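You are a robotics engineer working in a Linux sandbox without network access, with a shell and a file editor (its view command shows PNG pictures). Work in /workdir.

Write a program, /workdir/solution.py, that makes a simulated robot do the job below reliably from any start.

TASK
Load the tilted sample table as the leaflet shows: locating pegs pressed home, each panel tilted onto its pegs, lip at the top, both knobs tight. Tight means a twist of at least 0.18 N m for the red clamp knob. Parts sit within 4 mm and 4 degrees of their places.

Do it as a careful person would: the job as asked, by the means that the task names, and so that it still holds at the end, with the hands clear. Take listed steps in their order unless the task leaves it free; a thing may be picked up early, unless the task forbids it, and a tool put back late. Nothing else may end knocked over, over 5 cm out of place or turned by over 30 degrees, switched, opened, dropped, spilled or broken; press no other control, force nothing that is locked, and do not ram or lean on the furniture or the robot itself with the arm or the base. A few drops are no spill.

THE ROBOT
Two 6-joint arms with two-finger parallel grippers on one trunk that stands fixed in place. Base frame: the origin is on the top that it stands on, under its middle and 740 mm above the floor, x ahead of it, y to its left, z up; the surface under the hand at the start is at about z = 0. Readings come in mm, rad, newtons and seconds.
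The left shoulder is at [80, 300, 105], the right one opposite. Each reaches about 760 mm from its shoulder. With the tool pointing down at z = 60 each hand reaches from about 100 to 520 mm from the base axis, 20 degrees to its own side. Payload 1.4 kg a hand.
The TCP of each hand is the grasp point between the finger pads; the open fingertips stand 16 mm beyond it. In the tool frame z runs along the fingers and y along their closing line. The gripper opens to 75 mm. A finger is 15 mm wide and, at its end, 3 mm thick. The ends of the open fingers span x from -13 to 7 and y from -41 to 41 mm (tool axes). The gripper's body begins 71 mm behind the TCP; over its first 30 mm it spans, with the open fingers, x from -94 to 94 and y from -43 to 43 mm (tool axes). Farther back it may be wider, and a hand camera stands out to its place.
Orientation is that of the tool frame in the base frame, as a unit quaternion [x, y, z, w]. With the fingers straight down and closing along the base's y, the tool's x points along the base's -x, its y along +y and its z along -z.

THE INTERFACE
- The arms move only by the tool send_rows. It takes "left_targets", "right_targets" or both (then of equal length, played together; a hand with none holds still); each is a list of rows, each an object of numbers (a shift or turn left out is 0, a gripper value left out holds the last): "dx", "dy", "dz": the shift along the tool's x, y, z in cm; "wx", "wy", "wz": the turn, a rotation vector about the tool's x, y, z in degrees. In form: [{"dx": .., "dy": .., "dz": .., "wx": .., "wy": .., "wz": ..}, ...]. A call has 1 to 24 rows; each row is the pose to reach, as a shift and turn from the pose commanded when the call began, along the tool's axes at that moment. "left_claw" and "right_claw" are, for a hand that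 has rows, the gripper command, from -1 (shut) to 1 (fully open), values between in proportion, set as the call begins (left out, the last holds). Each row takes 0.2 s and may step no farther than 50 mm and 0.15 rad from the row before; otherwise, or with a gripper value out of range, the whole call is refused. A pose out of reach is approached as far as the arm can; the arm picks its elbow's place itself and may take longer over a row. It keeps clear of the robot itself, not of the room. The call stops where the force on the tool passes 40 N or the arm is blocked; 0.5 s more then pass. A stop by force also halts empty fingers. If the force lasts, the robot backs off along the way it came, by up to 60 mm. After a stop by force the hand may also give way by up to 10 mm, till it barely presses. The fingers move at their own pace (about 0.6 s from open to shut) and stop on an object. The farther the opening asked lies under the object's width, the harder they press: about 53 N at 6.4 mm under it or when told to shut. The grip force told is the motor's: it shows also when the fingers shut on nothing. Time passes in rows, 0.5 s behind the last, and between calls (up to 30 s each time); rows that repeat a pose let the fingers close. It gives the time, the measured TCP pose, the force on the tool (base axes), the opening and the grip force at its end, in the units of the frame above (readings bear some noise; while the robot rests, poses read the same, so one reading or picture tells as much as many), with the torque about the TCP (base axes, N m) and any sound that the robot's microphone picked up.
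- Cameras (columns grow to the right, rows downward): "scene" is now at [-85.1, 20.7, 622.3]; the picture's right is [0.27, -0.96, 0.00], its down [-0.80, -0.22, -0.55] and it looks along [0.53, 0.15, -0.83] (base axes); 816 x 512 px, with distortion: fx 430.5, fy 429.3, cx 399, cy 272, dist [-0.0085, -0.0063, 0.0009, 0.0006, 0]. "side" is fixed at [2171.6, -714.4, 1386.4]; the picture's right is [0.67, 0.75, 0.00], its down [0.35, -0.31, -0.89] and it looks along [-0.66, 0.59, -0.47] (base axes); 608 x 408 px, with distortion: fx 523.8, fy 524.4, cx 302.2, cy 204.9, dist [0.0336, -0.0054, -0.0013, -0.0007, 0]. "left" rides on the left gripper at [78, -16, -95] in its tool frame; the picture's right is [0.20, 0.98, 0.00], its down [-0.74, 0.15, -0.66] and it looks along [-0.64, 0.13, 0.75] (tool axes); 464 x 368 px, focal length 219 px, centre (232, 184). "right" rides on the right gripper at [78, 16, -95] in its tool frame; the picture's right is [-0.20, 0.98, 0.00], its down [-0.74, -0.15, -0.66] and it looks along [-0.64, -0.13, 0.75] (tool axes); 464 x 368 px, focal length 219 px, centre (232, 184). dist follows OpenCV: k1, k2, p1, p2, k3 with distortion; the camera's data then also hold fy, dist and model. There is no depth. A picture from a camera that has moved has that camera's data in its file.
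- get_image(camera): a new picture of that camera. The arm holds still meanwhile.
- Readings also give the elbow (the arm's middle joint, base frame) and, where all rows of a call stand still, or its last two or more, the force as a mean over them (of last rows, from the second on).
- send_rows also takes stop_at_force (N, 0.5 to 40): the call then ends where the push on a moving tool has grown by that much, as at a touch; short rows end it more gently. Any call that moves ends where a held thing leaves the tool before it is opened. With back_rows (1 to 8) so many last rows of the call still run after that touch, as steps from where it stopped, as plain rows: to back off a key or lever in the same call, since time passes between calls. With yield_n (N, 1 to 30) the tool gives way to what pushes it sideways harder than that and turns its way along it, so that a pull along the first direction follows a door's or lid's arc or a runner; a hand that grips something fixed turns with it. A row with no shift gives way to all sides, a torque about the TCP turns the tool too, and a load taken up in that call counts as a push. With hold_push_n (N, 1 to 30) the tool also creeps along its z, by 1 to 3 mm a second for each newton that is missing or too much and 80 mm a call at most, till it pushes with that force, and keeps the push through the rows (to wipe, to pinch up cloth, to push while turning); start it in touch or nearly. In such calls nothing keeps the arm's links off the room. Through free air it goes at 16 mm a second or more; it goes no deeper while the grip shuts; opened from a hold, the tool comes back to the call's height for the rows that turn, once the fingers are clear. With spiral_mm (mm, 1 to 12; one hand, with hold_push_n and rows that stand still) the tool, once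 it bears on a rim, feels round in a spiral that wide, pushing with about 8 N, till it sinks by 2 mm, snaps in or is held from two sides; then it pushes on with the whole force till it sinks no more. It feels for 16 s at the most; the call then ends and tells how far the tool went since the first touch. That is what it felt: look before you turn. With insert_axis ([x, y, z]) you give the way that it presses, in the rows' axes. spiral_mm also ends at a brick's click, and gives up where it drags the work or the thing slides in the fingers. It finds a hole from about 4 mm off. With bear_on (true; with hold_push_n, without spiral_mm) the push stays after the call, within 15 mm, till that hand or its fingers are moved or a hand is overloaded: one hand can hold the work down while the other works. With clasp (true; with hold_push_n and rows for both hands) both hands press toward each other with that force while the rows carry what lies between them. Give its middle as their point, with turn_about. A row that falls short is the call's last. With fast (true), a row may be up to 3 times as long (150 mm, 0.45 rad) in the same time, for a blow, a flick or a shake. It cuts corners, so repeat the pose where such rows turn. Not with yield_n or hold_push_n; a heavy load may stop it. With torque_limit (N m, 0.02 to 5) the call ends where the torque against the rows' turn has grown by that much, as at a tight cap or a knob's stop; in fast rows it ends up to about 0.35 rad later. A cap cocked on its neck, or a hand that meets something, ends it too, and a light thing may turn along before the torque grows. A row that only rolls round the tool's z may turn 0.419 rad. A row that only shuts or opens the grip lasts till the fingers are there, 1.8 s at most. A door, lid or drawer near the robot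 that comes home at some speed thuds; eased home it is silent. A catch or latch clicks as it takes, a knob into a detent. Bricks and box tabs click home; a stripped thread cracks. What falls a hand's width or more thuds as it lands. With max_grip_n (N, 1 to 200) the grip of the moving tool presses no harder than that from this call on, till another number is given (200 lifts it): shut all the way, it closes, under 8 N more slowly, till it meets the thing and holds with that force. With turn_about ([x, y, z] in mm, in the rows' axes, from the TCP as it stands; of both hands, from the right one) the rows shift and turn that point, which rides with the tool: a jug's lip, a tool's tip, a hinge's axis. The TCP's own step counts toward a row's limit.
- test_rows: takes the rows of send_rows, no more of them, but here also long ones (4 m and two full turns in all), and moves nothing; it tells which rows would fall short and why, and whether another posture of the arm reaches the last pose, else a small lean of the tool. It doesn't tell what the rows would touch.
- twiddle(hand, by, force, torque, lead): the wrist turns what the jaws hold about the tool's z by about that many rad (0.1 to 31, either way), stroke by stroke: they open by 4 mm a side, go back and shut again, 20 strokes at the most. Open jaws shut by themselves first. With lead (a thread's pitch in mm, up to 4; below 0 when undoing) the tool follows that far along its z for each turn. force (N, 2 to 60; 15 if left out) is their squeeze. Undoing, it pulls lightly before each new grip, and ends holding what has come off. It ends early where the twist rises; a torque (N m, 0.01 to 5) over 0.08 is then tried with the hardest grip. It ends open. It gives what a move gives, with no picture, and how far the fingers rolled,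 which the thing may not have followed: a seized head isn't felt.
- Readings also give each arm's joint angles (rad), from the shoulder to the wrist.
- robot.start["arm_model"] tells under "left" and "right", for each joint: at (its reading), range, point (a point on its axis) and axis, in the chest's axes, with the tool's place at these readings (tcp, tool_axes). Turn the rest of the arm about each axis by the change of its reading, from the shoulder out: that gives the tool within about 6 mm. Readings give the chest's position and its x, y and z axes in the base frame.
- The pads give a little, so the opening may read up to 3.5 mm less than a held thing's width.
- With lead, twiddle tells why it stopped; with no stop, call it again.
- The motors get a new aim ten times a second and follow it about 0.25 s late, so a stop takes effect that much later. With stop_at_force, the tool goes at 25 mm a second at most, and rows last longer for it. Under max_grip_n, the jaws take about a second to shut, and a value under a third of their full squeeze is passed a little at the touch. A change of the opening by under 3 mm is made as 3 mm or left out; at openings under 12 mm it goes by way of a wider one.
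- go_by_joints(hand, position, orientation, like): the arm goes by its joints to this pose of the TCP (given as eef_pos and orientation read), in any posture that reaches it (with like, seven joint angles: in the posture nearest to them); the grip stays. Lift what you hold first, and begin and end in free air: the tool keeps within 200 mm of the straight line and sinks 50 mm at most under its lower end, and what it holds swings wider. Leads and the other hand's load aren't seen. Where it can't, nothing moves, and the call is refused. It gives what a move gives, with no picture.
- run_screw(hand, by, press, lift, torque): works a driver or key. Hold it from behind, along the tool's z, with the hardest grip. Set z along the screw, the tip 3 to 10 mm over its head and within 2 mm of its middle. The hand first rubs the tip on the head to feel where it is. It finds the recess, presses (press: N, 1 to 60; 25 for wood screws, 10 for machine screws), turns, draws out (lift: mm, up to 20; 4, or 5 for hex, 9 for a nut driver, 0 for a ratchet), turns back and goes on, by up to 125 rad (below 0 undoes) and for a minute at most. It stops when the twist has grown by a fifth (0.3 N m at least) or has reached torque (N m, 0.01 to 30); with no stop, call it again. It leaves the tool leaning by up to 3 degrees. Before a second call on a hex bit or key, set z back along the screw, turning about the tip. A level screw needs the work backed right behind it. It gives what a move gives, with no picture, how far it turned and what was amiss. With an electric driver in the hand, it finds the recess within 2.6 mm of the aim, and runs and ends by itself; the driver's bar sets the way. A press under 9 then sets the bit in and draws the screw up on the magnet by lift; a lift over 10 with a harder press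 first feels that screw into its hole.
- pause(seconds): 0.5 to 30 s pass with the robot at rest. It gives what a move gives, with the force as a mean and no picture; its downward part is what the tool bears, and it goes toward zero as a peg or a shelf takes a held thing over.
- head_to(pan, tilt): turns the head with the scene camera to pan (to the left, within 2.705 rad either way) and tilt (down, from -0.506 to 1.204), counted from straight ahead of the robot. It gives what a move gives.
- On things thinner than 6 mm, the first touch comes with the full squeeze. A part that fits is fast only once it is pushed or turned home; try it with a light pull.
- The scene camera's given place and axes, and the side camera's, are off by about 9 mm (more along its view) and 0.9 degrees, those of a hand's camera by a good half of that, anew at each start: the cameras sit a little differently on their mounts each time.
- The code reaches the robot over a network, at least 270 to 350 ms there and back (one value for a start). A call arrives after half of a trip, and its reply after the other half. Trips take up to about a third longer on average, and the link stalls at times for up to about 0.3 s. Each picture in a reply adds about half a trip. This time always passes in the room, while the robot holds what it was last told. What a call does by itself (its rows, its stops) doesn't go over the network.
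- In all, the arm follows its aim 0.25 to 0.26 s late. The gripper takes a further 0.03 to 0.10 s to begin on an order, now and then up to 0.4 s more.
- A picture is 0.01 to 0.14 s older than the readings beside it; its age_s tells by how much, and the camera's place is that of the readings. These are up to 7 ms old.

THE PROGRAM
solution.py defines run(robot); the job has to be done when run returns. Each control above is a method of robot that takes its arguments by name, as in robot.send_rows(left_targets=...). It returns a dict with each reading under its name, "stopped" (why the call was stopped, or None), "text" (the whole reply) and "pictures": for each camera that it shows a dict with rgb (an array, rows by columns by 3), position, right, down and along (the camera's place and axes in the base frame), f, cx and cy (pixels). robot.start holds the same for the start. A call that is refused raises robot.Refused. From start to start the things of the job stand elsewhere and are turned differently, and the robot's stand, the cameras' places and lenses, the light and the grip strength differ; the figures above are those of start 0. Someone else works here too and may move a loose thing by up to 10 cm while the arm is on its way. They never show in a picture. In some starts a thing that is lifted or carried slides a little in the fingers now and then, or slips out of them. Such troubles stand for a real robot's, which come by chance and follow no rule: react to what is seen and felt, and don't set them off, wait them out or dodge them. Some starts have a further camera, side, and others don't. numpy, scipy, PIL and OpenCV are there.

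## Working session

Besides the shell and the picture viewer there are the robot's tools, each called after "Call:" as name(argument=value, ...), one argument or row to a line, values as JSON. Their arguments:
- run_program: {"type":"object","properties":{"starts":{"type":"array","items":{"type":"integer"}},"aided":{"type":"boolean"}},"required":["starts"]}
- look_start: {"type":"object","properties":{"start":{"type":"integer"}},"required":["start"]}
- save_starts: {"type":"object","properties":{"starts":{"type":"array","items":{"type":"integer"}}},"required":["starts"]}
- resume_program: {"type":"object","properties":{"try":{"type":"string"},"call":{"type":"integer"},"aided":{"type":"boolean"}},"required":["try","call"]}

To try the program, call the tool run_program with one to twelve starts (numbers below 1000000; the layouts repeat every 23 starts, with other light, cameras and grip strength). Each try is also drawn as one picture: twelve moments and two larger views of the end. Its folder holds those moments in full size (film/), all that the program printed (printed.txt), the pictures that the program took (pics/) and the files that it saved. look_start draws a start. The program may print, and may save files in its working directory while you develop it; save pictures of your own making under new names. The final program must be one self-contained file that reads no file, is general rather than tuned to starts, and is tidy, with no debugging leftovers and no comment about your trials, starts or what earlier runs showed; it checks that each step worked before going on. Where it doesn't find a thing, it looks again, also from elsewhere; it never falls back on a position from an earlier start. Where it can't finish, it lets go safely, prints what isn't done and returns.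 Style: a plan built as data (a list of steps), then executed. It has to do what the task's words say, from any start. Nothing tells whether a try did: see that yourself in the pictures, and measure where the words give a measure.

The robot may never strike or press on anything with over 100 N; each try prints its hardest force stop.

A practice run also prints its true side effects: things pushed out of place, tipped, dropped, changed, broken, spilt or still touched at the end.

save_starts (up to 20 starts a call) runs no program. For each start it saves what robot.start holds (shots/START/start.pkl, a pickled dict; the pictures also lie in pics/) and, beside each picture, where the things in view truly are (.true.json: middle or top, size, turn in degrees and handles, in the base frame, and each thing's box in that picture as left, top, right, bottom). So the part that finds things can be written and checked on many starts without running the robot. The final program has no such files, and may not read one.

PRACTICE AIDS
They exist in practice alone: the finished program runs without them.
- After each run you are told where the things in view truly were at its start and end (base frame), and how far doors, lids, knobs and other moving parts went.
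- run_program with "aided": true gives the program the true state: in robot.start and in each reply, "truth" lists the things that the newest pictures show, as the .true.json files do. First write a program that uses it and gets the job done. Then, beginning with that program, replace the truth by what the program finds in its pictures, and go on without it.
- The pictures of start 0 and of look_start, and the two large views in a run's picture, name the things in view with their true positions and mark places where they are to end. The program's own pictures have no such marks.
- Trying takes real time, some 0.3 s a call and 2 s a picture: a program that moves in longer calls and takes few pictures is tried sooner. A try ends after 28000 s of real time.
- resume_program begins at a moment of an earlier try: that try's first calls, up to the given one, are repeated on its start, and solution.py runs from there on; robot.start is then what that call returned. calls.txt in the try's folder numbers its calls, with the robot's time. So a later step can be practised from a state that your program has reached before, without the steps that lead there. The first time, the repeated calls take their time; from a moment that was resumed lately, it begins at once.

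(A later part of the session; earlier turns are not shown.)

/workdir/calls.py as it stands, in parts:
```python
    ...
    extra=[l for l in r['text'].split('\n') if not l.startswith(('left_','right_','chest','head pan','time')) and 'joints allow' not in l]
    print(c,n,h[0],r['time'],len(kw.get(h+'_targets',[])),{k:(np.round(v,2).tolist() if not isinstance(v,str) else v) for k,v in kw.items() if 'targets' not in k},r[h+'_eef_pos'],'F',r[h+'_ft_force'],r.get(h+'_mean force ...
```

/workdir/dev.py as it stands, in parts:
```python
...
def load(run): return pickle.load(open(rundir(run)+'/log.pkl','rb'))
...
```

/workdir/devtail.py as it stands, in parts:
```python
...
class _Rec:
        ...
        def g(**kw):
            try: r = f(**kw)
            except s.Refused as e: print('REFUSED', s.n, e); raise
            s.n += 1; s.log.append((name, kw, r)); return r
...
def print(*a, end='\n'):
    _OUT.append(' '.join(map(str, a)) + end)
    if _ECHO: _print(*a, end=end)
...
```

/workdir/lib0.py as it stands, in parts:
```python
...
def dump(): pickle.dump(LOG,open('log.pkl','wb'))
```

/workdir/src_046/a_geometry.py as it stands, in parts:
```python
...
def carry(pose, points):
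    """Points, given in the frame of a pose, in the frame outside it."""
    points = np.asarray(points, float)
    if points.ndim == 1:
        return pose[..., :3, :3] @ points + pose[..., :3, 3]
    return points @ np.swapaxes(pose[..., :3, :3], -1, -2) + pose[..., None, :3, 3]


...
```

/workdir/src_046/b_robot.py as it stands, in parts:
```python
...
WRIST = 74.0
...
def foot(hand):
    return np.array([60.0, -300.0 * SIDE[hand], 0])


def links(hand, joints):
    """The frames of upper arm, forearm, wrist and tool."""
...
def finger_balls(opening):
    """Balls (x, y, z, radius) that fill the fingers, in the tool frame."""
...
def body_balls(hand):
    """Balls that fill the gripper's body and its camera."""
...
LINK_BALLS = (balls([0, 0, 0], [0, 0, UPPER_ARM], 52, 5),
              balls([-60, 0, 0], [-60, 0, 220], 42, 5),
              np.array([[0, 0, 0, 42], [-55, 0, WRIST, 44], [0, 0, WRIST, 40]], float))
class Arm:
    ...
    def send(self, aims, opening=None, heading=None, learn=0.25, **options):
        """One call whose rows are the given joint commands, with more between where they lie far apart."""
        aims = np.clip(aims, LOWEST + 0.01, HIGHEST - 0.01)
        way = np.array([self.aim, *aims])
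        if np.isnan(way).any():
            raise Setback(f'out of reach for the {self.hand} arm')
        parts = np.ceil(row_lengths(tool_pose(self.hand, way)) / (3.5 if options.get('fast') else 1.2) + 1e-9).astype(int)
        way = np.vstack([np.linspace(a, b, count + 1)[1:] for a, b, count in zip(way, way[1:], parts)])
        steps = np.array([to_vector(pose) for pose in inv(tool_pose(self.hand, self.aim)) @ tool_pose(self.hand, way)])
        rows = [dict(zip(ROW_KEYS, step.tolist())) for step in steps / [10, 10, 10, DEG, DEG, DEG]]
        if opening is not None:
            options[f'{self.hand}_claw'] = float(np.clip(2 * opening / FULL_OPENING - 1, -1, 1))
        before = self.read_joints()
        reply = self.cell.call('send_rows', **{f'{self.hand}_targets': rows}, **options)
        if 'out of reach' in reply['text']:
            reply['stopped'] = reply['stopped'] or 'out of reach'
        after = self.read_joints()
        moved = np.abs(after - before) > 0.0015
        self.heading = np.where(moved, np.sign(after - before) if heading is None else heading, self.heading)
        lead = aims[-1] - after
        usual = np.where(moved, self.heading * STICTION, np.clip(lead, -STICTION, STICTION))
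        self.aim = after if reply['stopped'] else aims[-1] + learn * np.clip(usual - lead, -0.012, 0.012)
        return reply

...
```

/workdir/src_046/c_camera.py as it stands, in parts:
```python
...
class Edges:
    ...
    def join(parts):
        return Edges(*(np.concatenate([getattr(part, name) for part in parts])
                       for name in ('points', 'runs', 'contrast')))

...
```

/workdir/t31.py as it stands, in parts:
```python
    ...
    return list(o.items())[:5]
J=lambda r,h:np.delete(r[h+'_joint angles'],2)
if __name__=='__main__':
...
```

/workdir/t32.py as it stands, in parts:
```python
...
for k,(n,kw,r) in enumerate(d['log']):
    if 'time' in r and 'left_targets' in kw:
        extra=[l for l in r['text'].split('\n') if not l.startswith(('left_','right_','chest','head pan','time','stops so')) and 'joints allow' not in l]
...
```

View /workdir/v/a.png

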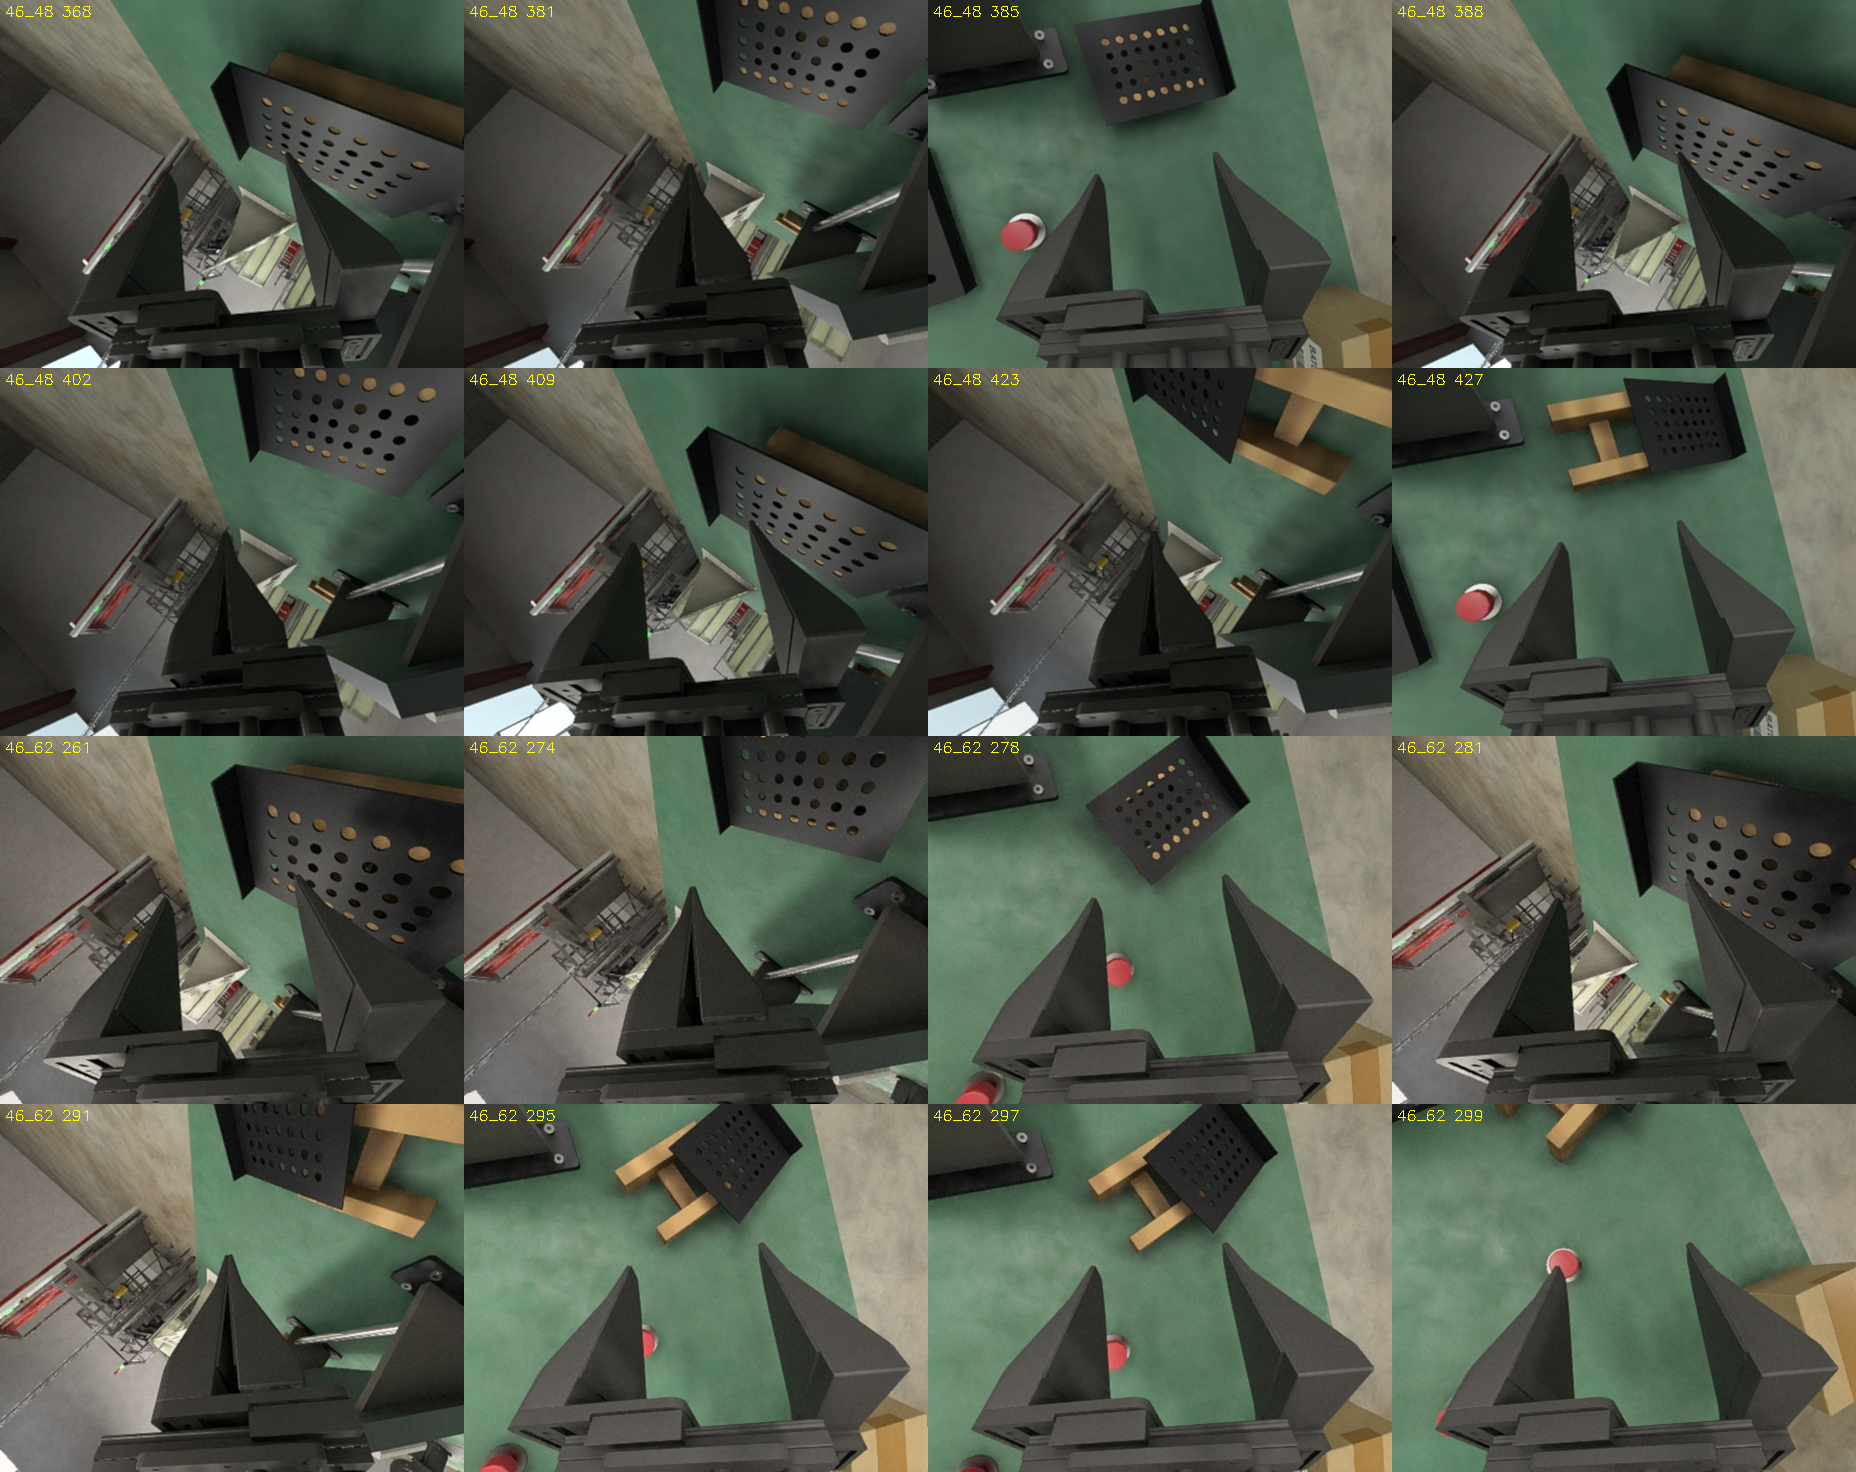

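```bash
cd /workdir && grep -h -A1 "^lip" runs/0[3-4]*/out.txt /dev/null | grep -c lip; for f in runs/0{3,4}*/out.txt; do grep -H "^lip \[[0-9], [0-9], [0-9], [4-9]\]" $f | cut -c6-120; done; cat t33.py; python3 - <<'E'
import pickle
L=pickle.load(open('/workdir/layouts.pkl','rb'))
print(type(L), len(L)); 
k=list(L)[0] if isinstance(L,dict) else 0
print(L[k])
E
```

```text
131
040_start2/out.txt:lip [2, 4, 1, 8] [-0.04 -0.09 -0.15] w 9.8 5.1 1.6 1.2 1.2
040_start3/out.txt:lip [2, 3, 1, 5] [-0.08  0.21  0.73] w 6.3 4.2 2.1 1.3 1.3
041_start11/out.txt:lip [2, 4, 1, 4] [-1.86 -2.42 -1.47] w 4.2 2.4 1.8 1.2 0.9
043_start13/out.txt:lip [2, 4, 1, 5] [-0.06 -1.06 -0.65] w 6.2 4.3 1.6 1.2 0.9
043_start18/out.txt:lip [2, 3, 1, 6] [-0.6  -1.08 -0.5 ] w 5.1 3.4 1.5 1.1 0.9
043_start21/out.txt:lip [2, 4, 1, 6] [ 0.06  1.11 -0.07] w 7.2 4.2 1.8 1.2 1.2
043_start24/out.txt:lip [2, 2, 1, 6] [ 0.71  0.65 -0.75] w 7.8 4.9 1.7 1.2 1.2
043_start24/out.txt:lip [3, 2, 1, 5] [-1.13  0.27 -0.04] w 6.1 4.1 2.0 1.2 1.2
043_start29/out.txt:lip [1, 3, 1, 4] [-0.28 -1.02  0.53] w 5.1 3.4 1.7 1.4 1.0
044_start20/out.txt:lip [2, 4, 1, 5] [-0.03  1.04  1.2 ] w 7.0 4.5 1.9 1.3 1.3
044_start23/out.txt:lip [1, 2, 1, 6] [ 0.47  0.7  -0.72] w 7.3 4.6 1.7 1.3 1.3
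044_start23/out.txt:lip [2, 4, 1, 6] [0.62 0.69 0.96] w 9.2 4.0 1.7 1.3 1.3
044_start25/out.txt:lip [2, 4, 1, 8] [0.74 0.96 0.39] w 7.6 3.9 1.7 1.1 1.1
044_start26/out.txt:lip [2, 3, 1, 5] [-0.04 -0.84  0.49] w 6.2 3.6 2.0 1.4 1.2
044_start30/out.txt:lip [1, 1, 1, 6] [ 0.22 -0.34 -0.46] w 7.0 4.6 1.6 1.1 1.1
044_start30/out.txt:lip [2, 4, 1, 6] [0.44 0.43 0.05] w 7.6 4.3 1.9 1.1 1.1
044_start33/out.txt:lip [0, 1, 1, 6] [-0.01 -0.02  1.69] w 7.3 4.3 1.9 1.1 1.1
044_start33/out.txt:lip [2, 4, 1, 5] [-1.89 -1.03 -1.26] w 5.1 3.8 1.6 1.1 0.8
044_start34/out.txt:lip [2, 4, 1, 4] [-0.34 -0.87  0.5 ] w 5.6 3.4 1.7 1.1 1.1
045_start41/out.txt:lip [2, 3, 1, 6] [ 0.27 -0.75  0.3 ] w 8.4 4.8 1.7 1.2 1.2
045_start44/out.txt:lip [2, 4, 1, 6] [-0.35 -0.44  1.58] w 9.2 3.3 1.9 1.5 1.5
045_start50/out.txt:lip [2, 2, 1, 4] [-0.22  0.58  2.85] w 5.7 4.0 1.8 1.3 1.3
045_start50/out.txt:lip [2, 4, 1, 6] [ 0.36 -0.89  0.11] w 6.4 4.2 1.8 1.1 1.1
046_start47/out.txt:lip [1, 2, 1, 6] [-0.42  0.39  2.42] w 7.8 4.3 1.6 1.1 1.1
046_start47/out.txt:lip [4, 2, 1, 6] [0.22 0.03 0.27] w 6.5 4.3 1.9 1.4 1.1
046_start48/out.txt:lip [2, 4, 1, 8] [-0.03 -0.67 -0.35] w 4.5 0.0 0.0 0.0 0.0
046_start48/out.txt:lip [2, 4, 1, 8] [-1.43 -1.85 -1.62] w 0.0 0.0 0.0 0.0 0.0
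046_start48/out.txt:lip [2, 4, 1, 9] [ 1.14  0.95 -0.69] w 0.0 0.0 0.0 0.0 0.0
046_start52/out.txt:lip [1, 3, 1, 4] [ 0.38 -0.79  0.18] w 4.3 2.4 1.9 1.4 1.1
046_start53/out.txt:lip [1, 1, 1, 6] [ 0.6   0.07 -0.65] w 6.2 3.9 1.6 1.2 1.2
046_start53/out.txt:lip [2, 4, 1, 6] [0.31 0.82 0.61] w 6.9 4.4 1.6 0.9 0.9
046_start59/out.txt:lip [2, 4, 1, 5] [-1.22 -2.73 -1.2 ] w 4.6 3.4 1.6 1.1 1.1
046_start62/out.txt:lip [2, 3, 1, 9] [-0.03  0.51  0.1 ] w 0.0 0.0 0.0 0.0 0.0
046_start62/out.txt:lip [2, 3, 1, 9] [-0.29  0.27 -1.8 ] w 0.0 0.0 0.0 0.0 0.0
from dev import *
for f in sorted(glob.glob('runs/04[13]_*')):
    run=f[6:8]+'_'+f.split('start')[1];d=load(run)
    for k,(t,_) in sorted(d['ck'].items()):
        if 'black' not in t: continue
        cell=cell_of(d,k);kind='black'
        for a in cell.arms: a.mishaps=[]
        ways = (cell.table() @ panel_seat(kind) @ np.array([*LAYING[:2], np.eye(4)]))[None] @ PANEL_BY_LIP.square[:, None]
        grasps = {arm: replace(PANEL_BY_LIP, cost=rate(arm, ways, PANEL_BY_LIP.cost, [cell.other(arm)], 5, True, opening=24)) for arm in cell.arms}
        p=cell.loose(kind)[0];o=[]
        for arm in cell.arms:
            for g in (grasps[arm],PANEL_BY_LIP):
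                c=g.rate(arm,p,cell.other(arm));o.append(f'{np.isfinite(c).sum()}:{c.min():.1f}'+(''.join(map(str,np.unravel_index(c.argmin(),(5,5,2,10)))).join('()') if np.isfinite(c.min()) else ''))
        print(run,cell.table_place[:2].round(),place(p.pose)[:2].round(),round(np.degrees(np.arctan2(p.pose[1,1],p.pose[0,1]))),o)
<class 'dict'> 23
[('batch tag carton', [700.0, -435.0, 45.0], -101.0, 0.0), ('black sample panel', [523.0, -87.0, 41.0], -61.0, 0.0), ('gold sample panel', [440.0, 510.0, 41.0], -112.0, 0.0), ('peg block', [265.0, -120.0, 10.0], -90.0, 0.0), ('red clamp knob', [417.0, -219.0, 13.0], -47.0, 0.0), ('red clamp knob', [435.0, -332.0, 13.0], -76.0, 0.0), ('silver sample panel', [152.0, 460.0, 41.0], -122.0, 0.0), ('white locating peg', [220.0, 33.0, 10.0], -3.0, 90.0), ('white locating peg', [238.0, -120.0, 25.0], -90.0, 0.0), ('white locating peg', [277.0, -253.0, 10.0], 42.0, 90.0), ('white locating peg', [277.0, 3.0, 10.0], -16.0, 90.0), ('white locating peg', [292.0, -172.0, 25.0], -90.0, 0.0), ('white locating peg', [292.0, -120.0, 25.0], -90.0, 0.0)]
```

```bash
cd /workdir && export OMP_NUM_THREADS=1 && python3 - <<'E'
import pickle,numpy as np
L=pickle.load(open('/workdir/layouts.pkl','rb'))
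for k,v in sorted(L.items()):
    o=[]
    for n,p,yaw,_ in v:
        if 'panel' in n:
            a=np.radians(yaw+90);lip=np.array(p[:2])+75*np.array([np.cos(a),np.sin(a)])
            f=np.array([60,-300 if p[1]<60 else 300]);r=lip-f
            o.append(f'{n[:3]} {p[0]:.0f},{p[1]:.0f} dir {yaw+90:.0f} r {np.hypot(*r):.0f} off {((np.degrees(a-np.arctan2(r[1],r[0]))+180)%360-180):.0f}')
    print(k,' | '.join(o))
E
cat build.py exp/full.py; ls exp; cat devtail.py | head -120
```

```text
0 bla 523,-87 dir 29 r 584 off 4 | gol 440,510 dir -22 r 485 off -44 | sil 152,460 dir -32 r 197 off -70
1 bla 541,-136 dir 33 r 581 off 12 | gol 469,472 dir -23 r 499 off -40 | sil 268,372 dir 26 r 295 off 5
2 bla 609,-66 dir -1 r 666 off -21 | gol 486,462 dir -9 r 522 off -26 | sil 270,357 dir 5 r 292 off -8
3 bla 527,-164 dir 0 r 559 off -14 | gol 388,459 dir 14 r 438 off -10 | sil 194,399 dir 9 r 236 off -19
4 bla 549,-188 dir 10 r 577 off -3 | gol 490,429 dir 11 r 524 off -5 | sil 245,388 dir 8 r 277 off -13
5 bla 492,-116 dir -7 r 536 off -26 | gol 407,415 dir 9 r 440 off -8 | sil 206,397 dir 22 r 249 off -8
6 bla 506,-208 dir 31 r 527 off 17 | gol 447,410 dir -2 r 474 off -15 | sil 230,402 dir 19 r 272 off -9
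7 bla 560,-96 dir 16 r 615 off -5 | gol 414,425 dir -18 r 437 off -31 | sil 197,422 dir -23 r 226 off -47
8 bla 597,-160 dir -18 r 619 off -29 | gol 460,451 dir 29 r 502 off 7 | sil 227,288 dir 16 r 239 off 14
9 bla 497,-208 dir -1 r 520 off -11 | gol 457,330 dir 17 r 472 off 11 | sil 242,275 dir 8 r 257 off 11
10 bla 584,-175 dir -29 r 596 off -38 | gol 479,417 dir -7 r 505 off -19 | sil 264,364 dir 30 r 287 off 9
11 bla 541,-150 dir -16 r 568 off -29 | gol 437,433 dir 16 r 475 off -3 | sil 233,424 dir -20 r 263 off -42
12 bla 504,-269 dir 0 r 520 off -3 | gol 471,330 dir -9 r 485 off -11 | sil 255,355 dir -38 r 254 off -40
13 bla 534,-113 dir 12 r 584 off -8 | gol 475,451 dir 12 r 516 off -7 | sil 256,361 dir 24 r 280 off 5
14 bla 484,-189 dir 14 r 513 off -1 | gol 392,453 dir -12 r 428 off -31 | sil 222,279 dir 34 r 225 off 29
15 bla 563,-142 dir -28 r 582 off -40 | gol 434,446 dir 1 r 473 off -17 | sil 252,416 dir -3 r 289 off -26
16 bla 624,-140 dir 21 r 661 off 5 | gol 430,427 dir -3 r 462 off -18 | sil 224,361 dir 0 r 247 off -14
17 bla 512,-184 dir 1 r 540 off -12 | gol 465,461 dir 34 r 509 off 11 | sil 255,342 dir 20 r 274 off 6
18 bla 570,-204 dir 22 r 593 off 10 | gol 427,452 dir 3 r 469 off -16 | sil 223,443 dir -8 r 272 off -37
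19 bla 599,-115 dir -36 r 616 off -49 | gol 443,384 dir 8 r 467 off -4 | sil 271,353 dir 0 r 291 off -10
20 bla 597,-131 dir -24 r 621 off -37 | gol 468,389 dir 32 r 489 off 17 | sil 240,305 dir -35 r 244 off -26
21 bla 535,-138 dir 23 r 577 off 4 | gol 504,420 dir -9 r 529 off -21 | sil 273,368 dir 1 r 296 off -13
22 bla 459,-296 dir 19 r 471 off 16 | gol 469,342 dir -21 r 479 off -23 | sil 244,258 dir 1 r 262 off 10
"""build.py final | build.py EXPERIMENT.py [RUN CALL]"""
import sys,glob,pickle
src=''.join(open(f).read() for f in sorted(glob.glob('/workdir/src/*.py')))
if sys.argv[1]=='final':
    open('/workdir/solution.py','w').write(src.rstrip()+'\n')
else:
    res='None'
    if len(sys.argv)>2:
        d=pickle.load(open((glob.glob(f'/workdir/runs/{sys.argv[2]}/log.pkl') or glob.glob(f'/workdir/runs/{sys.argv[2]}*/log.pkl'))[0],'rb'));n=int(sys.argv[3])
        res=repr((n,d['ck'][n][1] if n in d['ck'] else d['end']))
    open('/workdir/solution.py','w').write(src+open('/workdir/devtail.py').read()+'\n'+open(sys.argv[1]).read()+f'\n_RESUME = {res}\n')
def experiment(cell):
    first = getattr(cell, 'step', 0)
    if not hasattr(cell, 'lost_at'): cell.lost_at = (300, 0); first = 14
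    for k, step in list(enumerate(PLAN))[first:]:
        cell.step = k; mark(cell, step.title)
        if k == 5: print(cell.table_place, cell.leaflet_front, [(t.kind[:3], t.middle().round().tolist()) for t in cell.things])
        if not carry_out(cell, step):
            print('NOT DONE', step.title); carry_out(cell, Step('withdraw', withdraw)); break
    else: print('ALL DONE', cell.reading['time'])
    print('setbacks:', [l[11:].strip()[:70] for l in _OUT if l.startswith(('Setback', 'While'))], 'NOT DONE' if any('NOT DONE' in l for l in _OUT) else 'DONE')
e1.py
e2.py
e3.py
e4.py
e5.py
e6.py
e7.py
e8.py
e9.py
e9b.py
full.py
insp.py
probe.py
survey.py

# ================= development harness (not part of the final program)
import pickle as _pk, traceback as _tb, time as _time
np.set_printoptions(suppress=True, precision=2, linewidth=200)
class _Rec:
    def __init__(s, robot, n=0):
        s.r = robot; s.start = robot.start; s.log = [('start', {}, robot.start)]; s.Refused = robot.Refused; s.n = n; s.truth = {}
    def __getattr__(s, name):
        f = getattr(s.r, name)
        def g(**kw):
            try: r = f(**kw)
            except s.Refused as e: print('REFUSED', s.n, e); raise
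            s.n += 1; s.log.append((name, kw, r)); return r
        return g
_VIEWS = []
_vinit = View.__init__
def _vi(self, arm, *a, **k):
    _vinit(self, arm, *a, **k); self.call = arm.cell.robot.n; _VIEWS.append(self)
View.__init__ = _vi
def _freeze(cell):
    r = cell.robot; cell.robot = None
    rd = cell.reading; cell.reading = {k: v for k, v in rd.items() if k != 'pictures'}
    try: return _dumps(cell)
    finally: cell.robot = r; cell.reading = rd
def _pack(o, memo):
    if id(o) in memo: return ('ref', memo[id(o)])
    if type(o).__name__ in globals() and globals()[type(o).__name__] is type(o) and type(o).__module__ == Cell.__module__:
        memo[id(o)] = len(memo)
        return ('obj', type(o).__name__, {k: _pack(v, memo) for k, v in o.__dict__.items()})
    if isinstance(o, (list, tuple)): return (type(o).__name__, [_pack(v, memo) for v in o])
    if isinstance(o, dict): return ('dict', {k: _pack(v, memo) for k, v in o.items()})
    return ('val', o)
def _unpack(p, memo):
    if p[0] == 'ref': return memo[p[1]]
    if p[0] == 'obj':
        o = object.__new__(globals()[p[1]]); memo.append(o)
        for k, v in p[2].items(): o.__dict__[k] = _unpack(v, memo)
        return o
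    if p[0] == 'list': return [_unpack(v, memo) for v in p[1]]
    if p[0] == 'tuple': return tuple(_unpack(v, memo) for v in p[1])
    if p[0] == 'dict': return {k: _unpack(v, memo) for k, v in p[1].items()}
    return p[1]
def _dumps(o): return _pk.dumps(_pack(o, {}))
def _loads(b): return _unpack(_pk.loads(b), [])
_CK = {}; _T0 = _time.time()
def mark(cell, tag):
    _CK[cell.robot.n] = (tag, _freeze(cell)); print(f'--- {tag} call {cell.robot.n} t {cell.reading["time"]} real {_time.time() - _T0:.0f}')
def _finish(rec, cell):
    views = [dict(call=v.call, hand=v.arm.hand, read=v.read, heading=v.heading, opening=v.opening) for v in _VIEWS]
    _pk.dump(dict(log=rec.log, ck=_CK, views=views, end=_freeze(cell) if cell else None, first=rec.n - len(rec.log) + 1), open('log.pkl', 'wb'))
_OUT = []
_print = print
def print(*a, end='\n'):
    _OUT.append(' '.join(map(str, a)) + end)
    if _ECHO: _print(*a, end=end)
_ECHO = True
def run(robot):
    global _ECHO
    _ECHO = False
    t0 = _time.process_time(); cell = None
    rec = _Rec(robot, _RESUME[0] if _RESUME else 0)
    try:
        if _RESUME:
            cell = _loads(_RESUME[1]); cell.robot = rec
        else:
            cell = Cell(rec)
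        experiment(cell)
    except Exception:
        print(_tb.format_exc()[-1500:])
    _finish(rec, cell)
    open('out.txt', 'w').write(''.join(_OUT))
    _print(''.join(_OUT[-1:])[-_TAIL:])
    _print('calls', rec.n, 'pictures', len(_VIEWS), 'cpu', round(_time.process_time() - t0, 1))
_TAIL = 400
```

```bash
cd /workdir && export OMP_NUM_THREADS=1 && grep -l "robot's body\|would meet" runs/0*/calls.txt 2>/dev/null | head; cat > t50.py <<'E'
from dev import *
import re,collections
cnt=collections.Counter()
for f in sorted(glob.glob('runs/04*')):
    if not os.path.exists(f+'/log.pkl'): continue
    d=pickle.load(open(f+'/log.pkl','rb'))
    for k,(n,kw,r) in enumerate(d['log']):
        t=r.get('text','')
        for l in t.split('\n'):
            if 'out of reach' in l or 'blocked' in l or 'stopped in' in l:
                h='left' if 'left_targets' in kw else 'right'
                key=re.sub(r'[\d.]+','',l)[:150];cnt[key]+=1
                if 'left the tool' not in l: print(f[5:],k+d['first'],h,r[h+'_eef_pos'],np.round(r[h+'_joint angles'],2).tolist(),l[-110:])
for k,v in cnt.items(): print(v,k)
E
python3 t50.py | cut -c1-260
```

```text
040_start3 51 right [133.4, -142.4, 197.2] [0.96, -0.28, 0.0, 1.77, 1.53, 1.39, -0.0] s far as the arm can: row 9 (row 9: joint 4 at its end (1 is at the shoulder); short by 12.0 mm and 0.035 rad)
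041_start1 186 right [173.9, -251.9, 73.3] [0.07, -0.49, 0.0, 2.4, 1.26, 1.56, 1.07] ached as far as the arm can: row 1 (row 1: the arm would meet the robot's body; short by 4.0 mm and 0.017 rad)
041_start1 202 right [167.2, -257.2, 132.1] [0.04, -0.48, 0.0, 2.17, 1.52, 1.57, 1.04] d as far as the arm can: row 2 (row 2: joint 4 at its end (1 is at the shoulder); short by 5.0 mm and 0.0 rad)
041_start1 205 right [174.4, -251.4, 68.7] [0.09, -0.47, 0.0, 2.41, 1.24, 1.57, 1.05] ched as far as the arm can: row 1 (row 1: the arm would meet the robot's body; short by 15.0 mm and 0.035 rad)
041_start1 221 right [162.8, -250.0, 130.3] [0.1, -0.48, 0.0, 2.18, 1.52, 1.56, 1.05] d as far as the arm can: row 3 (row 3: joint 4 at its end (1 is at the shoulder); short by 9.0 mm and 0.0 rad)
041_start1 224 right [172.6, -247.4, 69.6] [0.11, -0.46, 0.0, 2.4, 1.25, 1.56, 1.07] oached as far as the arm can: row 1 (row 1: the arm would meet the robot's body; short by 13.0 mm and 0.0 rad)
041_start11 398 left [422.7, 14.1, 197.9] [0.66, -0.04, 0.0, 1.97, 0.33, 1.77, 2.05]  far as the arm can: row 11 (row 11: joint 6 at its end (1 is at the shoulder); short by 3.0 mm and 0.035 rad)
041_start22 211 right [81.2, -445.3, 79.4] [-1.72, -0.51, 0.0, 2.38, 1.21, 1.56, 1.17] ached as far as the arm can: row 1 (row 1: the arm would meet the robot's body; short by 6.0 mm and 0.017 rad)
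041_start22 229 right [84.9, -441.4, 160.2] [-1.7, -0.49, 0.0, 2.05, 1.52, 1.56, 1.19] d as far as the arm can: row 4 (row 4: joint 4 at its end (1 is at the shoulder); short by 5.0 mm and 0.0 rad)
041_start22 234 right [82.5, -444.4, 80.5] [-1.72, -0.5, 0.0, 2.38, 1.22, 1.55, 1.18] roached as far as the arm can: row 3 (row 3: the arm would meet the robot's body; short by 8.0 mm and 0.0 rad)
041_start22 252 right [86.7, -440.9, 156.2] [-1.7, -0.48, 0.0, 2.06, 1.52, 1.55, 1.19] d as far as the arm can: row 3 (row 3: joint 4 at its end (1 is at the shoulder); short by 4.0 mm and 0.0 rad)
041_start9 372 left [112.7, -166.7, 32.5] [1.44, 0.66, 0.0, 1.31, 0.83, 1.5, -0.09] ached as far as the arm can: row 2 (row 2: the arm would meet the robot's body; short by 5.0 mm and 0.017 rad)
043_start18 172 right [184.4, -271.6, 65.3] [-0.67, -0.16, 0.0, 2.48, 1.26, 1.12, 0.76] roached as far as the arm can: row 3 (row 3: the arm would meet the robot's body; short by 4.0 mm and 0.0 rad)
043_start18 178 right [177.6, -234.8, 69.6] [1.38, -0.18, 0.0, 2.47, 1.26, 2.03, -0.83] roached as far as the arm can: row 3 (row 3: the arm would meet the robot's body; short by 5.0 mm and 0.0 rad)
043_start27 276 right [367.1, 114.6, 82.4] [1.07, 0.58, 0.0, 1.37, 0.73, 2.26, 1.43] ol passed its limit at 40 N (the readings are from after the stop); the commanded pose is now the measured one
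043_start27 309 left [369.2, 189.6, 95.3] [0.4, 0.35, 0.0, 1.53, 1.23, 1.75, 0.26] stopped in row 4 (left hand): the arm was blocked; the commanded pose is now the measured one
044_start28 229 left [75.1, -86.4, 62.7] [1.51, 0.39, 0.0, 1.59, 1.11, 1.27, -1.71] roached as far as the arm can: row 4 (row 4: the arm would meet the robot's body; short by 9.0 mm and 0.0 rad)
045_start41 567 right [376.6, 33.2, 151.7] [1.03, 0.47, 0.0, 1.28, 0.91, 2.25, 0.1] r as the arm can: row 1 (row 1: the arm can't take that pose from this posture; short by 0.0 mm and 0.052 rad)
046_start47 485 left [425.6, 211.1, 149.4] [0.37, -0.14, 0.0, 2.05, 0.42, 1.82, -0.19] ar as the arm can: row 1 (row 1: the arm can't take that pose from this posture; short by 0.0 mm and 0.07 rad)
046_start52 579 right [369.1, 35.5, 130.4] [0.94, 0.32, 0.0, 1.53, 0.79, 2.13, 1.18] r as the arm can: row 1 (row 1: the arm can't take that pose from this posture; short by 0.0 mm and 0.087 rad)
046_start77 152 right [145.5, -188.3, 48.3] [0.64, -0.56, 0.0, 2.52, 1.16, 1.61, 1.62] roached as far as the arm can: row 4 (row 4: the arm would meet the robot's body; short by 4.0 mm and 0.0 rad)
046_start77 157 right [144.9, -188.4, 51.5] [0.66, -0.55, 0.0, 2.51, 1.18, 1.62, 1.64] roached as far as the arm can: row 3 (row 3: the arm would meet the robot's body; short by 9.0 mm and 0.0 rad)
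046_start77 162 right [143.0, -189.7, 58.6] [0.65, -0.56, 0.0, 2.48, 1.22, 1.61, 1.64] roached as far as the arm can: row 2 (row 2: the arm would meet the robot's body; short by 4.0 mm and 0.0 rad)
046_start77 167 right [146.5, -188.6, 50.3] [0.64, -0.56, 0.0, 2.52, 1.17, 1.61, 1.63] roached as far as the arm can: row 3 (row 3: the arm would meet the robot's body; short by 6.0 mm and 0.0 rad)
046_start77 172 right [145.8, -189.8, 51.0] [0.64, -0.55, 0.0, 2.51, 1.18, 1.61, 1.62] roached as far as the arm can: row 3 (row 3: the arm would meet the robot's body; short by 8.0 mm and 0.0 rad)
046_start77 177 right [144.4, -190.4, 60.0] [0.64, -0.57, 0.0, 2.48, 1.22, 1.61, 1.64] roached as far as the arm can: row 2 (row 2: the arm would meet the robot's body; short by 6.0 mm and 0.0 rad)
046_start77 182 right [147.2, -188.8, 44.2] [0.64, -0.55, 0.0, 2.53, 1.14, 1.61, 1.63] roached as far as the arm can: row 4 (row 4: the arm would meet the robot's body; short by 6.0 mm and 0.0 rad)
046_start77 187 right [144.4, -190.1, 56.9] [0.64, -0.56, 0.0, 2.49, 1.21, 1.61, 1.63] oached as far as the arm can: row 3 (row 3: the arm would meet the robot's body; short by 12.0 mm and 0.0 rad)
47 stopped in row  (left hand): the held thing left the tool; the commanded pose is now the measured one
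5 right hand out of reach, approached as far as the arm can: row  (row : joint  at its end ( is at the shoulder); short by  mm and  rad)
15 right hand out of reach, approached as far as the arm can: row  (row : the arm would meet the robot's body; short by  mm and  rad)
1 left hand out of reach, approached as far as the arm can: row  (row : joint  at its end ( is at the shoulder); short by  mm and  rad)
2 left hand out of reach, approached as far as the arm can: row  (row : the arm would meet the robot's body; short by  mm and  rad)
1 stopped in row  (right hand): the force on the tool passed its limit at  N (the readings are from after the stop); the commanded pose is now the measu
1 stopped in row  (left hand): the arm was blocked; the commanded pose is now the measured one
6 stopped in row  (right hand): the held thing left the tool; the commanded pose is now the measured one
2 right hand out of reach, approached as far as the arm can: row  (row : the arm can't take that pose from this posture; short by  mm and  rad)
1 left hand out of reach, approached as far as the arm can: row  (row : the arm can't take that pose from this posture; short by  mm and  rad)
```

```bash
cd /workdir && export OMP_NUM_THREADS=1 && cat > t51.py <<'E'
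from dev import *
rows=[]
for f in sorted(glob.glob('runs/04*')):
    if not os.path.exists(f+'/log.pkl'): continue
    d=pickle.load(open(f+'/log.pkl','rb'))
    for k,(n,kw,r) in enumerate(d['log']):
        if n!='send_rows': continue
        h='left' if 'left_targets' in kw else 'right'
        rows.append((f[5:],k+d['first'],h,np.delete(r[h+'_joint angles'],2),r[h+'_gripper_width'],"robot's body" in r['text']))
pickle.dump(rows,open('joints.pkl','wb'))
E
python3 t51.py; cat > t52.py <<'E'
from dev import *
rows=pickle.load(open('joints.pkl','rb'))
out=[]
for f,k,h,q,w,bad in rows:
    if q[2]<2.1: continue
    L=links(h,q);groups=LINK_BALLS+(np.vstack([body_balls(h),finger_balls(w)]),)
    C=[carry(l,g[:,:3]) for l,g in zip(L,groups)]
    own=np.vstack([C[0],foot(h)+[0,0,45]])
    c=np.vstack(C[2:]);rad=np.r_[groups[2][:,3],groups[3][:,3]]
    ap=norm(c[:,None]-own,axis=-1)-rad[:,None]-55
    i,j=np.unravel_index(ap.argmin(),ap.shape)
    wr=carry(L[2],[0,0,WRIST]);
    out.append((ap.min(),f,k,h,bad,i,j,q.round(2).tolist(),round(np.hypot(*(wr-foot(h))[:2])),round(wr[2])))
out.sort(key=lambda o:o[0])
for n,o in enumerate(out):
    if n<45 or o[4]: print(round(o[0],1),*o[1:])
E
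python3 t52.py
```

```text
-3.9 041_start1 222 right False 43 0 [0.12, -0.47, 2.4, 1.25, 1.57, 1.07] 148 235
-3.7 041_start1 203 right False 43 0 [0.09, -0.47, 2.41, 1.25, 1.57, 1.04] 148 234
-3.2 041_start1 184 right False 43 0 [0.07, -0.48, 2.39, 1.27, 1.56, 1.08] 146 241
-1.9 043_start18 170 right False 43 0 [-0.74, -0.15, 2.4, 1.37, 1.14, 0.7] 176 194
-1.9 046_start77 160 right False 47 0 [0.64, -0.58, 2.43, 1.27, 1.61, 1.63] 129 241
-1.5 041_start1 219 right False 38 0 [0.11, -0.48, 2.31, 1.37, 1.56, 1.04] 146 261
-1.1 046_start77 175 right False 47 0 [0.65, -0.58, 2.43, 1.27, 1.61, 1.63] 129 242
-0.9 046_start77 185 right False 47 0 [0.65, -0.56, 2.43, 1.27, 1.61, 1.63] 131 241
-0.9 041_start1 217 right False 38 0 [0.1, -0.48, 2.3, 1.38, 1.57, 1.06] 145 264
-0.6 046_start77 170 right False 47 0 [0.64, -0.58, 2.43, 1.27, 1.61, 1.62] 130 241
-0.6 046_start52 130 right False 43 0 [0.06, -0.44, 2.38, 1.27, 1.53, 0.67] 153 239
-0.5 043_start31 366 right False 43 0 [-0.39, -0.21, 2.45, 1.24, 1.23, 0.78] 170 188
-0.4 046_start77 155 right False 47 0 [0.64, -0.57, 2.43, 1.27, 1.62, 1.63] 130 241
-0.2 046_start77 180 right False 47 0 [0.64, -0.58, 2.43, 1.27, 1.61, 1.63] 130 242
0.1 046_start77 165 right False 47 0 [0.65, -0.57, 2.43, 1.27, 1.61, 1.63] 130 242
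0.2 043_start24 115 right False 43 0 [0.1, -0.47, 2.39, 1.25, 1.57, 1.04] 150 240
0.7 041_start1 221 right False 24 0 [0.1, -0.48, 2.18, 1.52, 1.56, 1.05] 142 294
1.0 043_start29 114 right False 43 0 [0.04, -0.43, 2.38, 1.26, 1.53, 0.66] 155 237
1.1 041_start1 200 right False 38 0 [0.06, -0.48, 2.28, 1.39, 1.57, 1.04] 147 267
1.3 041_start1 215 right False 38 0 [0.08, -0.47, 2.29, 1.38, 1.57, 1.05] 148 264
1.3 043_start27 87 right False 67 0 [0.98, -0.51, 2.39, 1.27, 1.54, -1.26] 143 244
2.0 046_start77 150 right False 47 0 [0.63, -0.57, 2.42, 1.27, 1.59, 1.61] 131 244
2.2 041_start1 202 right False 24 0 [0.04, -0.48, 2.17, 1.52, 1.57, 1.04] 143 296
2.6 041_start1 198 right False 34 0 [0.08, -0.48, 2.28, 1.4, 1.56, 1.06] 147 268
2.9 041_start1 229 right False 13 0 [0.1, -0.44, 2.48, 1.19, 1.57, 1.07] 146 214
3.0 046_start47 140 right False 43 0 [0.12, -0.45, 2.39, 1.24, 1.57, 1.04] 153 236
3.1 040_start3 102 right False 43 0 [0.48, -0.46, 2.38, 1.28, 1.56, 1.26] 148 240
3.2 041_start1 191 right False 13 0 [0.08, -0.47, 2.49, 1.17, 1.57, 1.08] 143 214
3.2 041_start1 230 right False 13 0 [0.11, -0.44, 2.48, 1.19, 1.57, 1.07] 146 213
3.2 041_start1 231 right False 13 0 [0.11, -0.44, 2.48, 1.19, 1.57, 1.07] 146 213
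3.3 041_start6 98 right False 43 0 [0.08, -0.44, 2.36, 1.27, 1.55, 0.67] 155 241
3.3 041_start1 196 right False 34 0 [0.08, -0.48, 2.27, 1.4, 1.55, 1.07] 146 270
3.3 041_start1 193 right False 13 0 [0.08, -0.47, 2.49, 1.17, 1.57, 1.07] 144 214
3.4 043_start18 176 right False 68 0 [1.44, -0.17, 2.39, 1.37, 2.01, -0.78] 175 199
3.4 041_start1 192 right False 13 0 [0.08, -0.47, 2.49, 1.17, 1.57, 1.08] 144 214
3.6 041_start1 210 right False 13 0 [0.1, -0.46, 2.5, 1.15, 1.57, 1.06] 145 210
3.6 041_start1 211 right False 13 0 [0.1, -0.46, 2.5, 1.15, 1.57, 1.06] 145 210
3.6 041_start1 212 right False 13 0 [0.1, -0.46, 2.5, 1.15, 1.57, 1.06] 145 210
4.6 041_start1 190 right False 13 0 [0.08, -0.47, 2.49, 1.17, 1.57, 1.07] 144 215
4.7 041_start1 228 right False 13 0 [0.11, -0.44, 2.48, 1.18, 1.56, 1.07] 147 215
5.8 044_start26 107 right False 43 0 [0.49, -0.45, 2.38, 1.27, 1.56, 1.27] 151 239
5.9 043_start29 119 right False 13 0 [0.05, -0.44, 2.45, 1.18, 1.56, 0.67] 151 221
6.0 043_start31 368 right False 38 0 [-0.47, -0.2, 2.29, 1.41, 1.26, 0.68] 185 224
6.2 046_start52 132 right False 13 0 [0.05, -0.41, 2.5, 1.11, 1.55, 0.67] 153 205
6.3 046_start52 135 right False 13 0 [0.06, -0.44, 2.45, 1.18, 1.55, 0.67] 152 221
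9.2 043_start18 172 right True 13 0 [-0.67, -0.16, 2.48, 1.26, 1.12, 0.76] 167 175
9.2 046_start77 177 right True 11 0 [0.64, -0.57, 2.48, 1.22, 1.61, 1.64] 129 227
9.4 046_start77 162 right True 11 0 [0.65, -0.56, 2.48, 1.22, 1.61, 1.64] 130 226
9.5 046_start77 187 right True 11 0 [0.64, -0.56, 2.49, 1.21, 1.61, 1.63] 130 225
10.1 046_start77 157 right True 11 0 [0.66, -0.55, 2.51, 1.18, 1.62, 1.64] 131 219
10.2 046_start77 152 right True 11 0 [0.64, -0.56, 2.52, 1.16, 1.61, 1.62] 130 216
10.4 041_start1 186 right True 13 0 [0.07, -0.49, 2.4, 1.26, 1.56, 1.07] 144 238
10.5 041_start1 205 right True 13 0 [0.09, -0.47, 2.41, 1.24, 1.57, 1.05] 148 234
10.8 046_start77 172 right True 11 0 [0.64, -0.55, 2.51, 1.18, 1.61, 1.62] 132 219
10.8 046_start77 167 right True 11 0 [0.64, -0.56, 2.52, 1.17, 1.61, 1.63] 131 218
11.1 041_start1 224 right True 13 0 [0.11, -0.46, 2.4, 1.25, 1.56, 1.07] 148 234
11.7 046_start77 182 right True 11 0 [0.64, -0.55, 2.53, 1.14, 1.61, 1.63] 132 213
14.4 043_start18 178 right True 17 0 [1.38, -0.18, 2.47, 1.26, 2.03, -0.83] 167 181
27.4 041_start22 211 right True 13 0 [-1.72, -0.51, 2.38, 1.21, 1.56, 1.17] 147 246
28.0 041_start22 234 right True 13 0 [-1.72, -0.5, 2.38, 1.22, 1.55, 1.18] 149 247
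```

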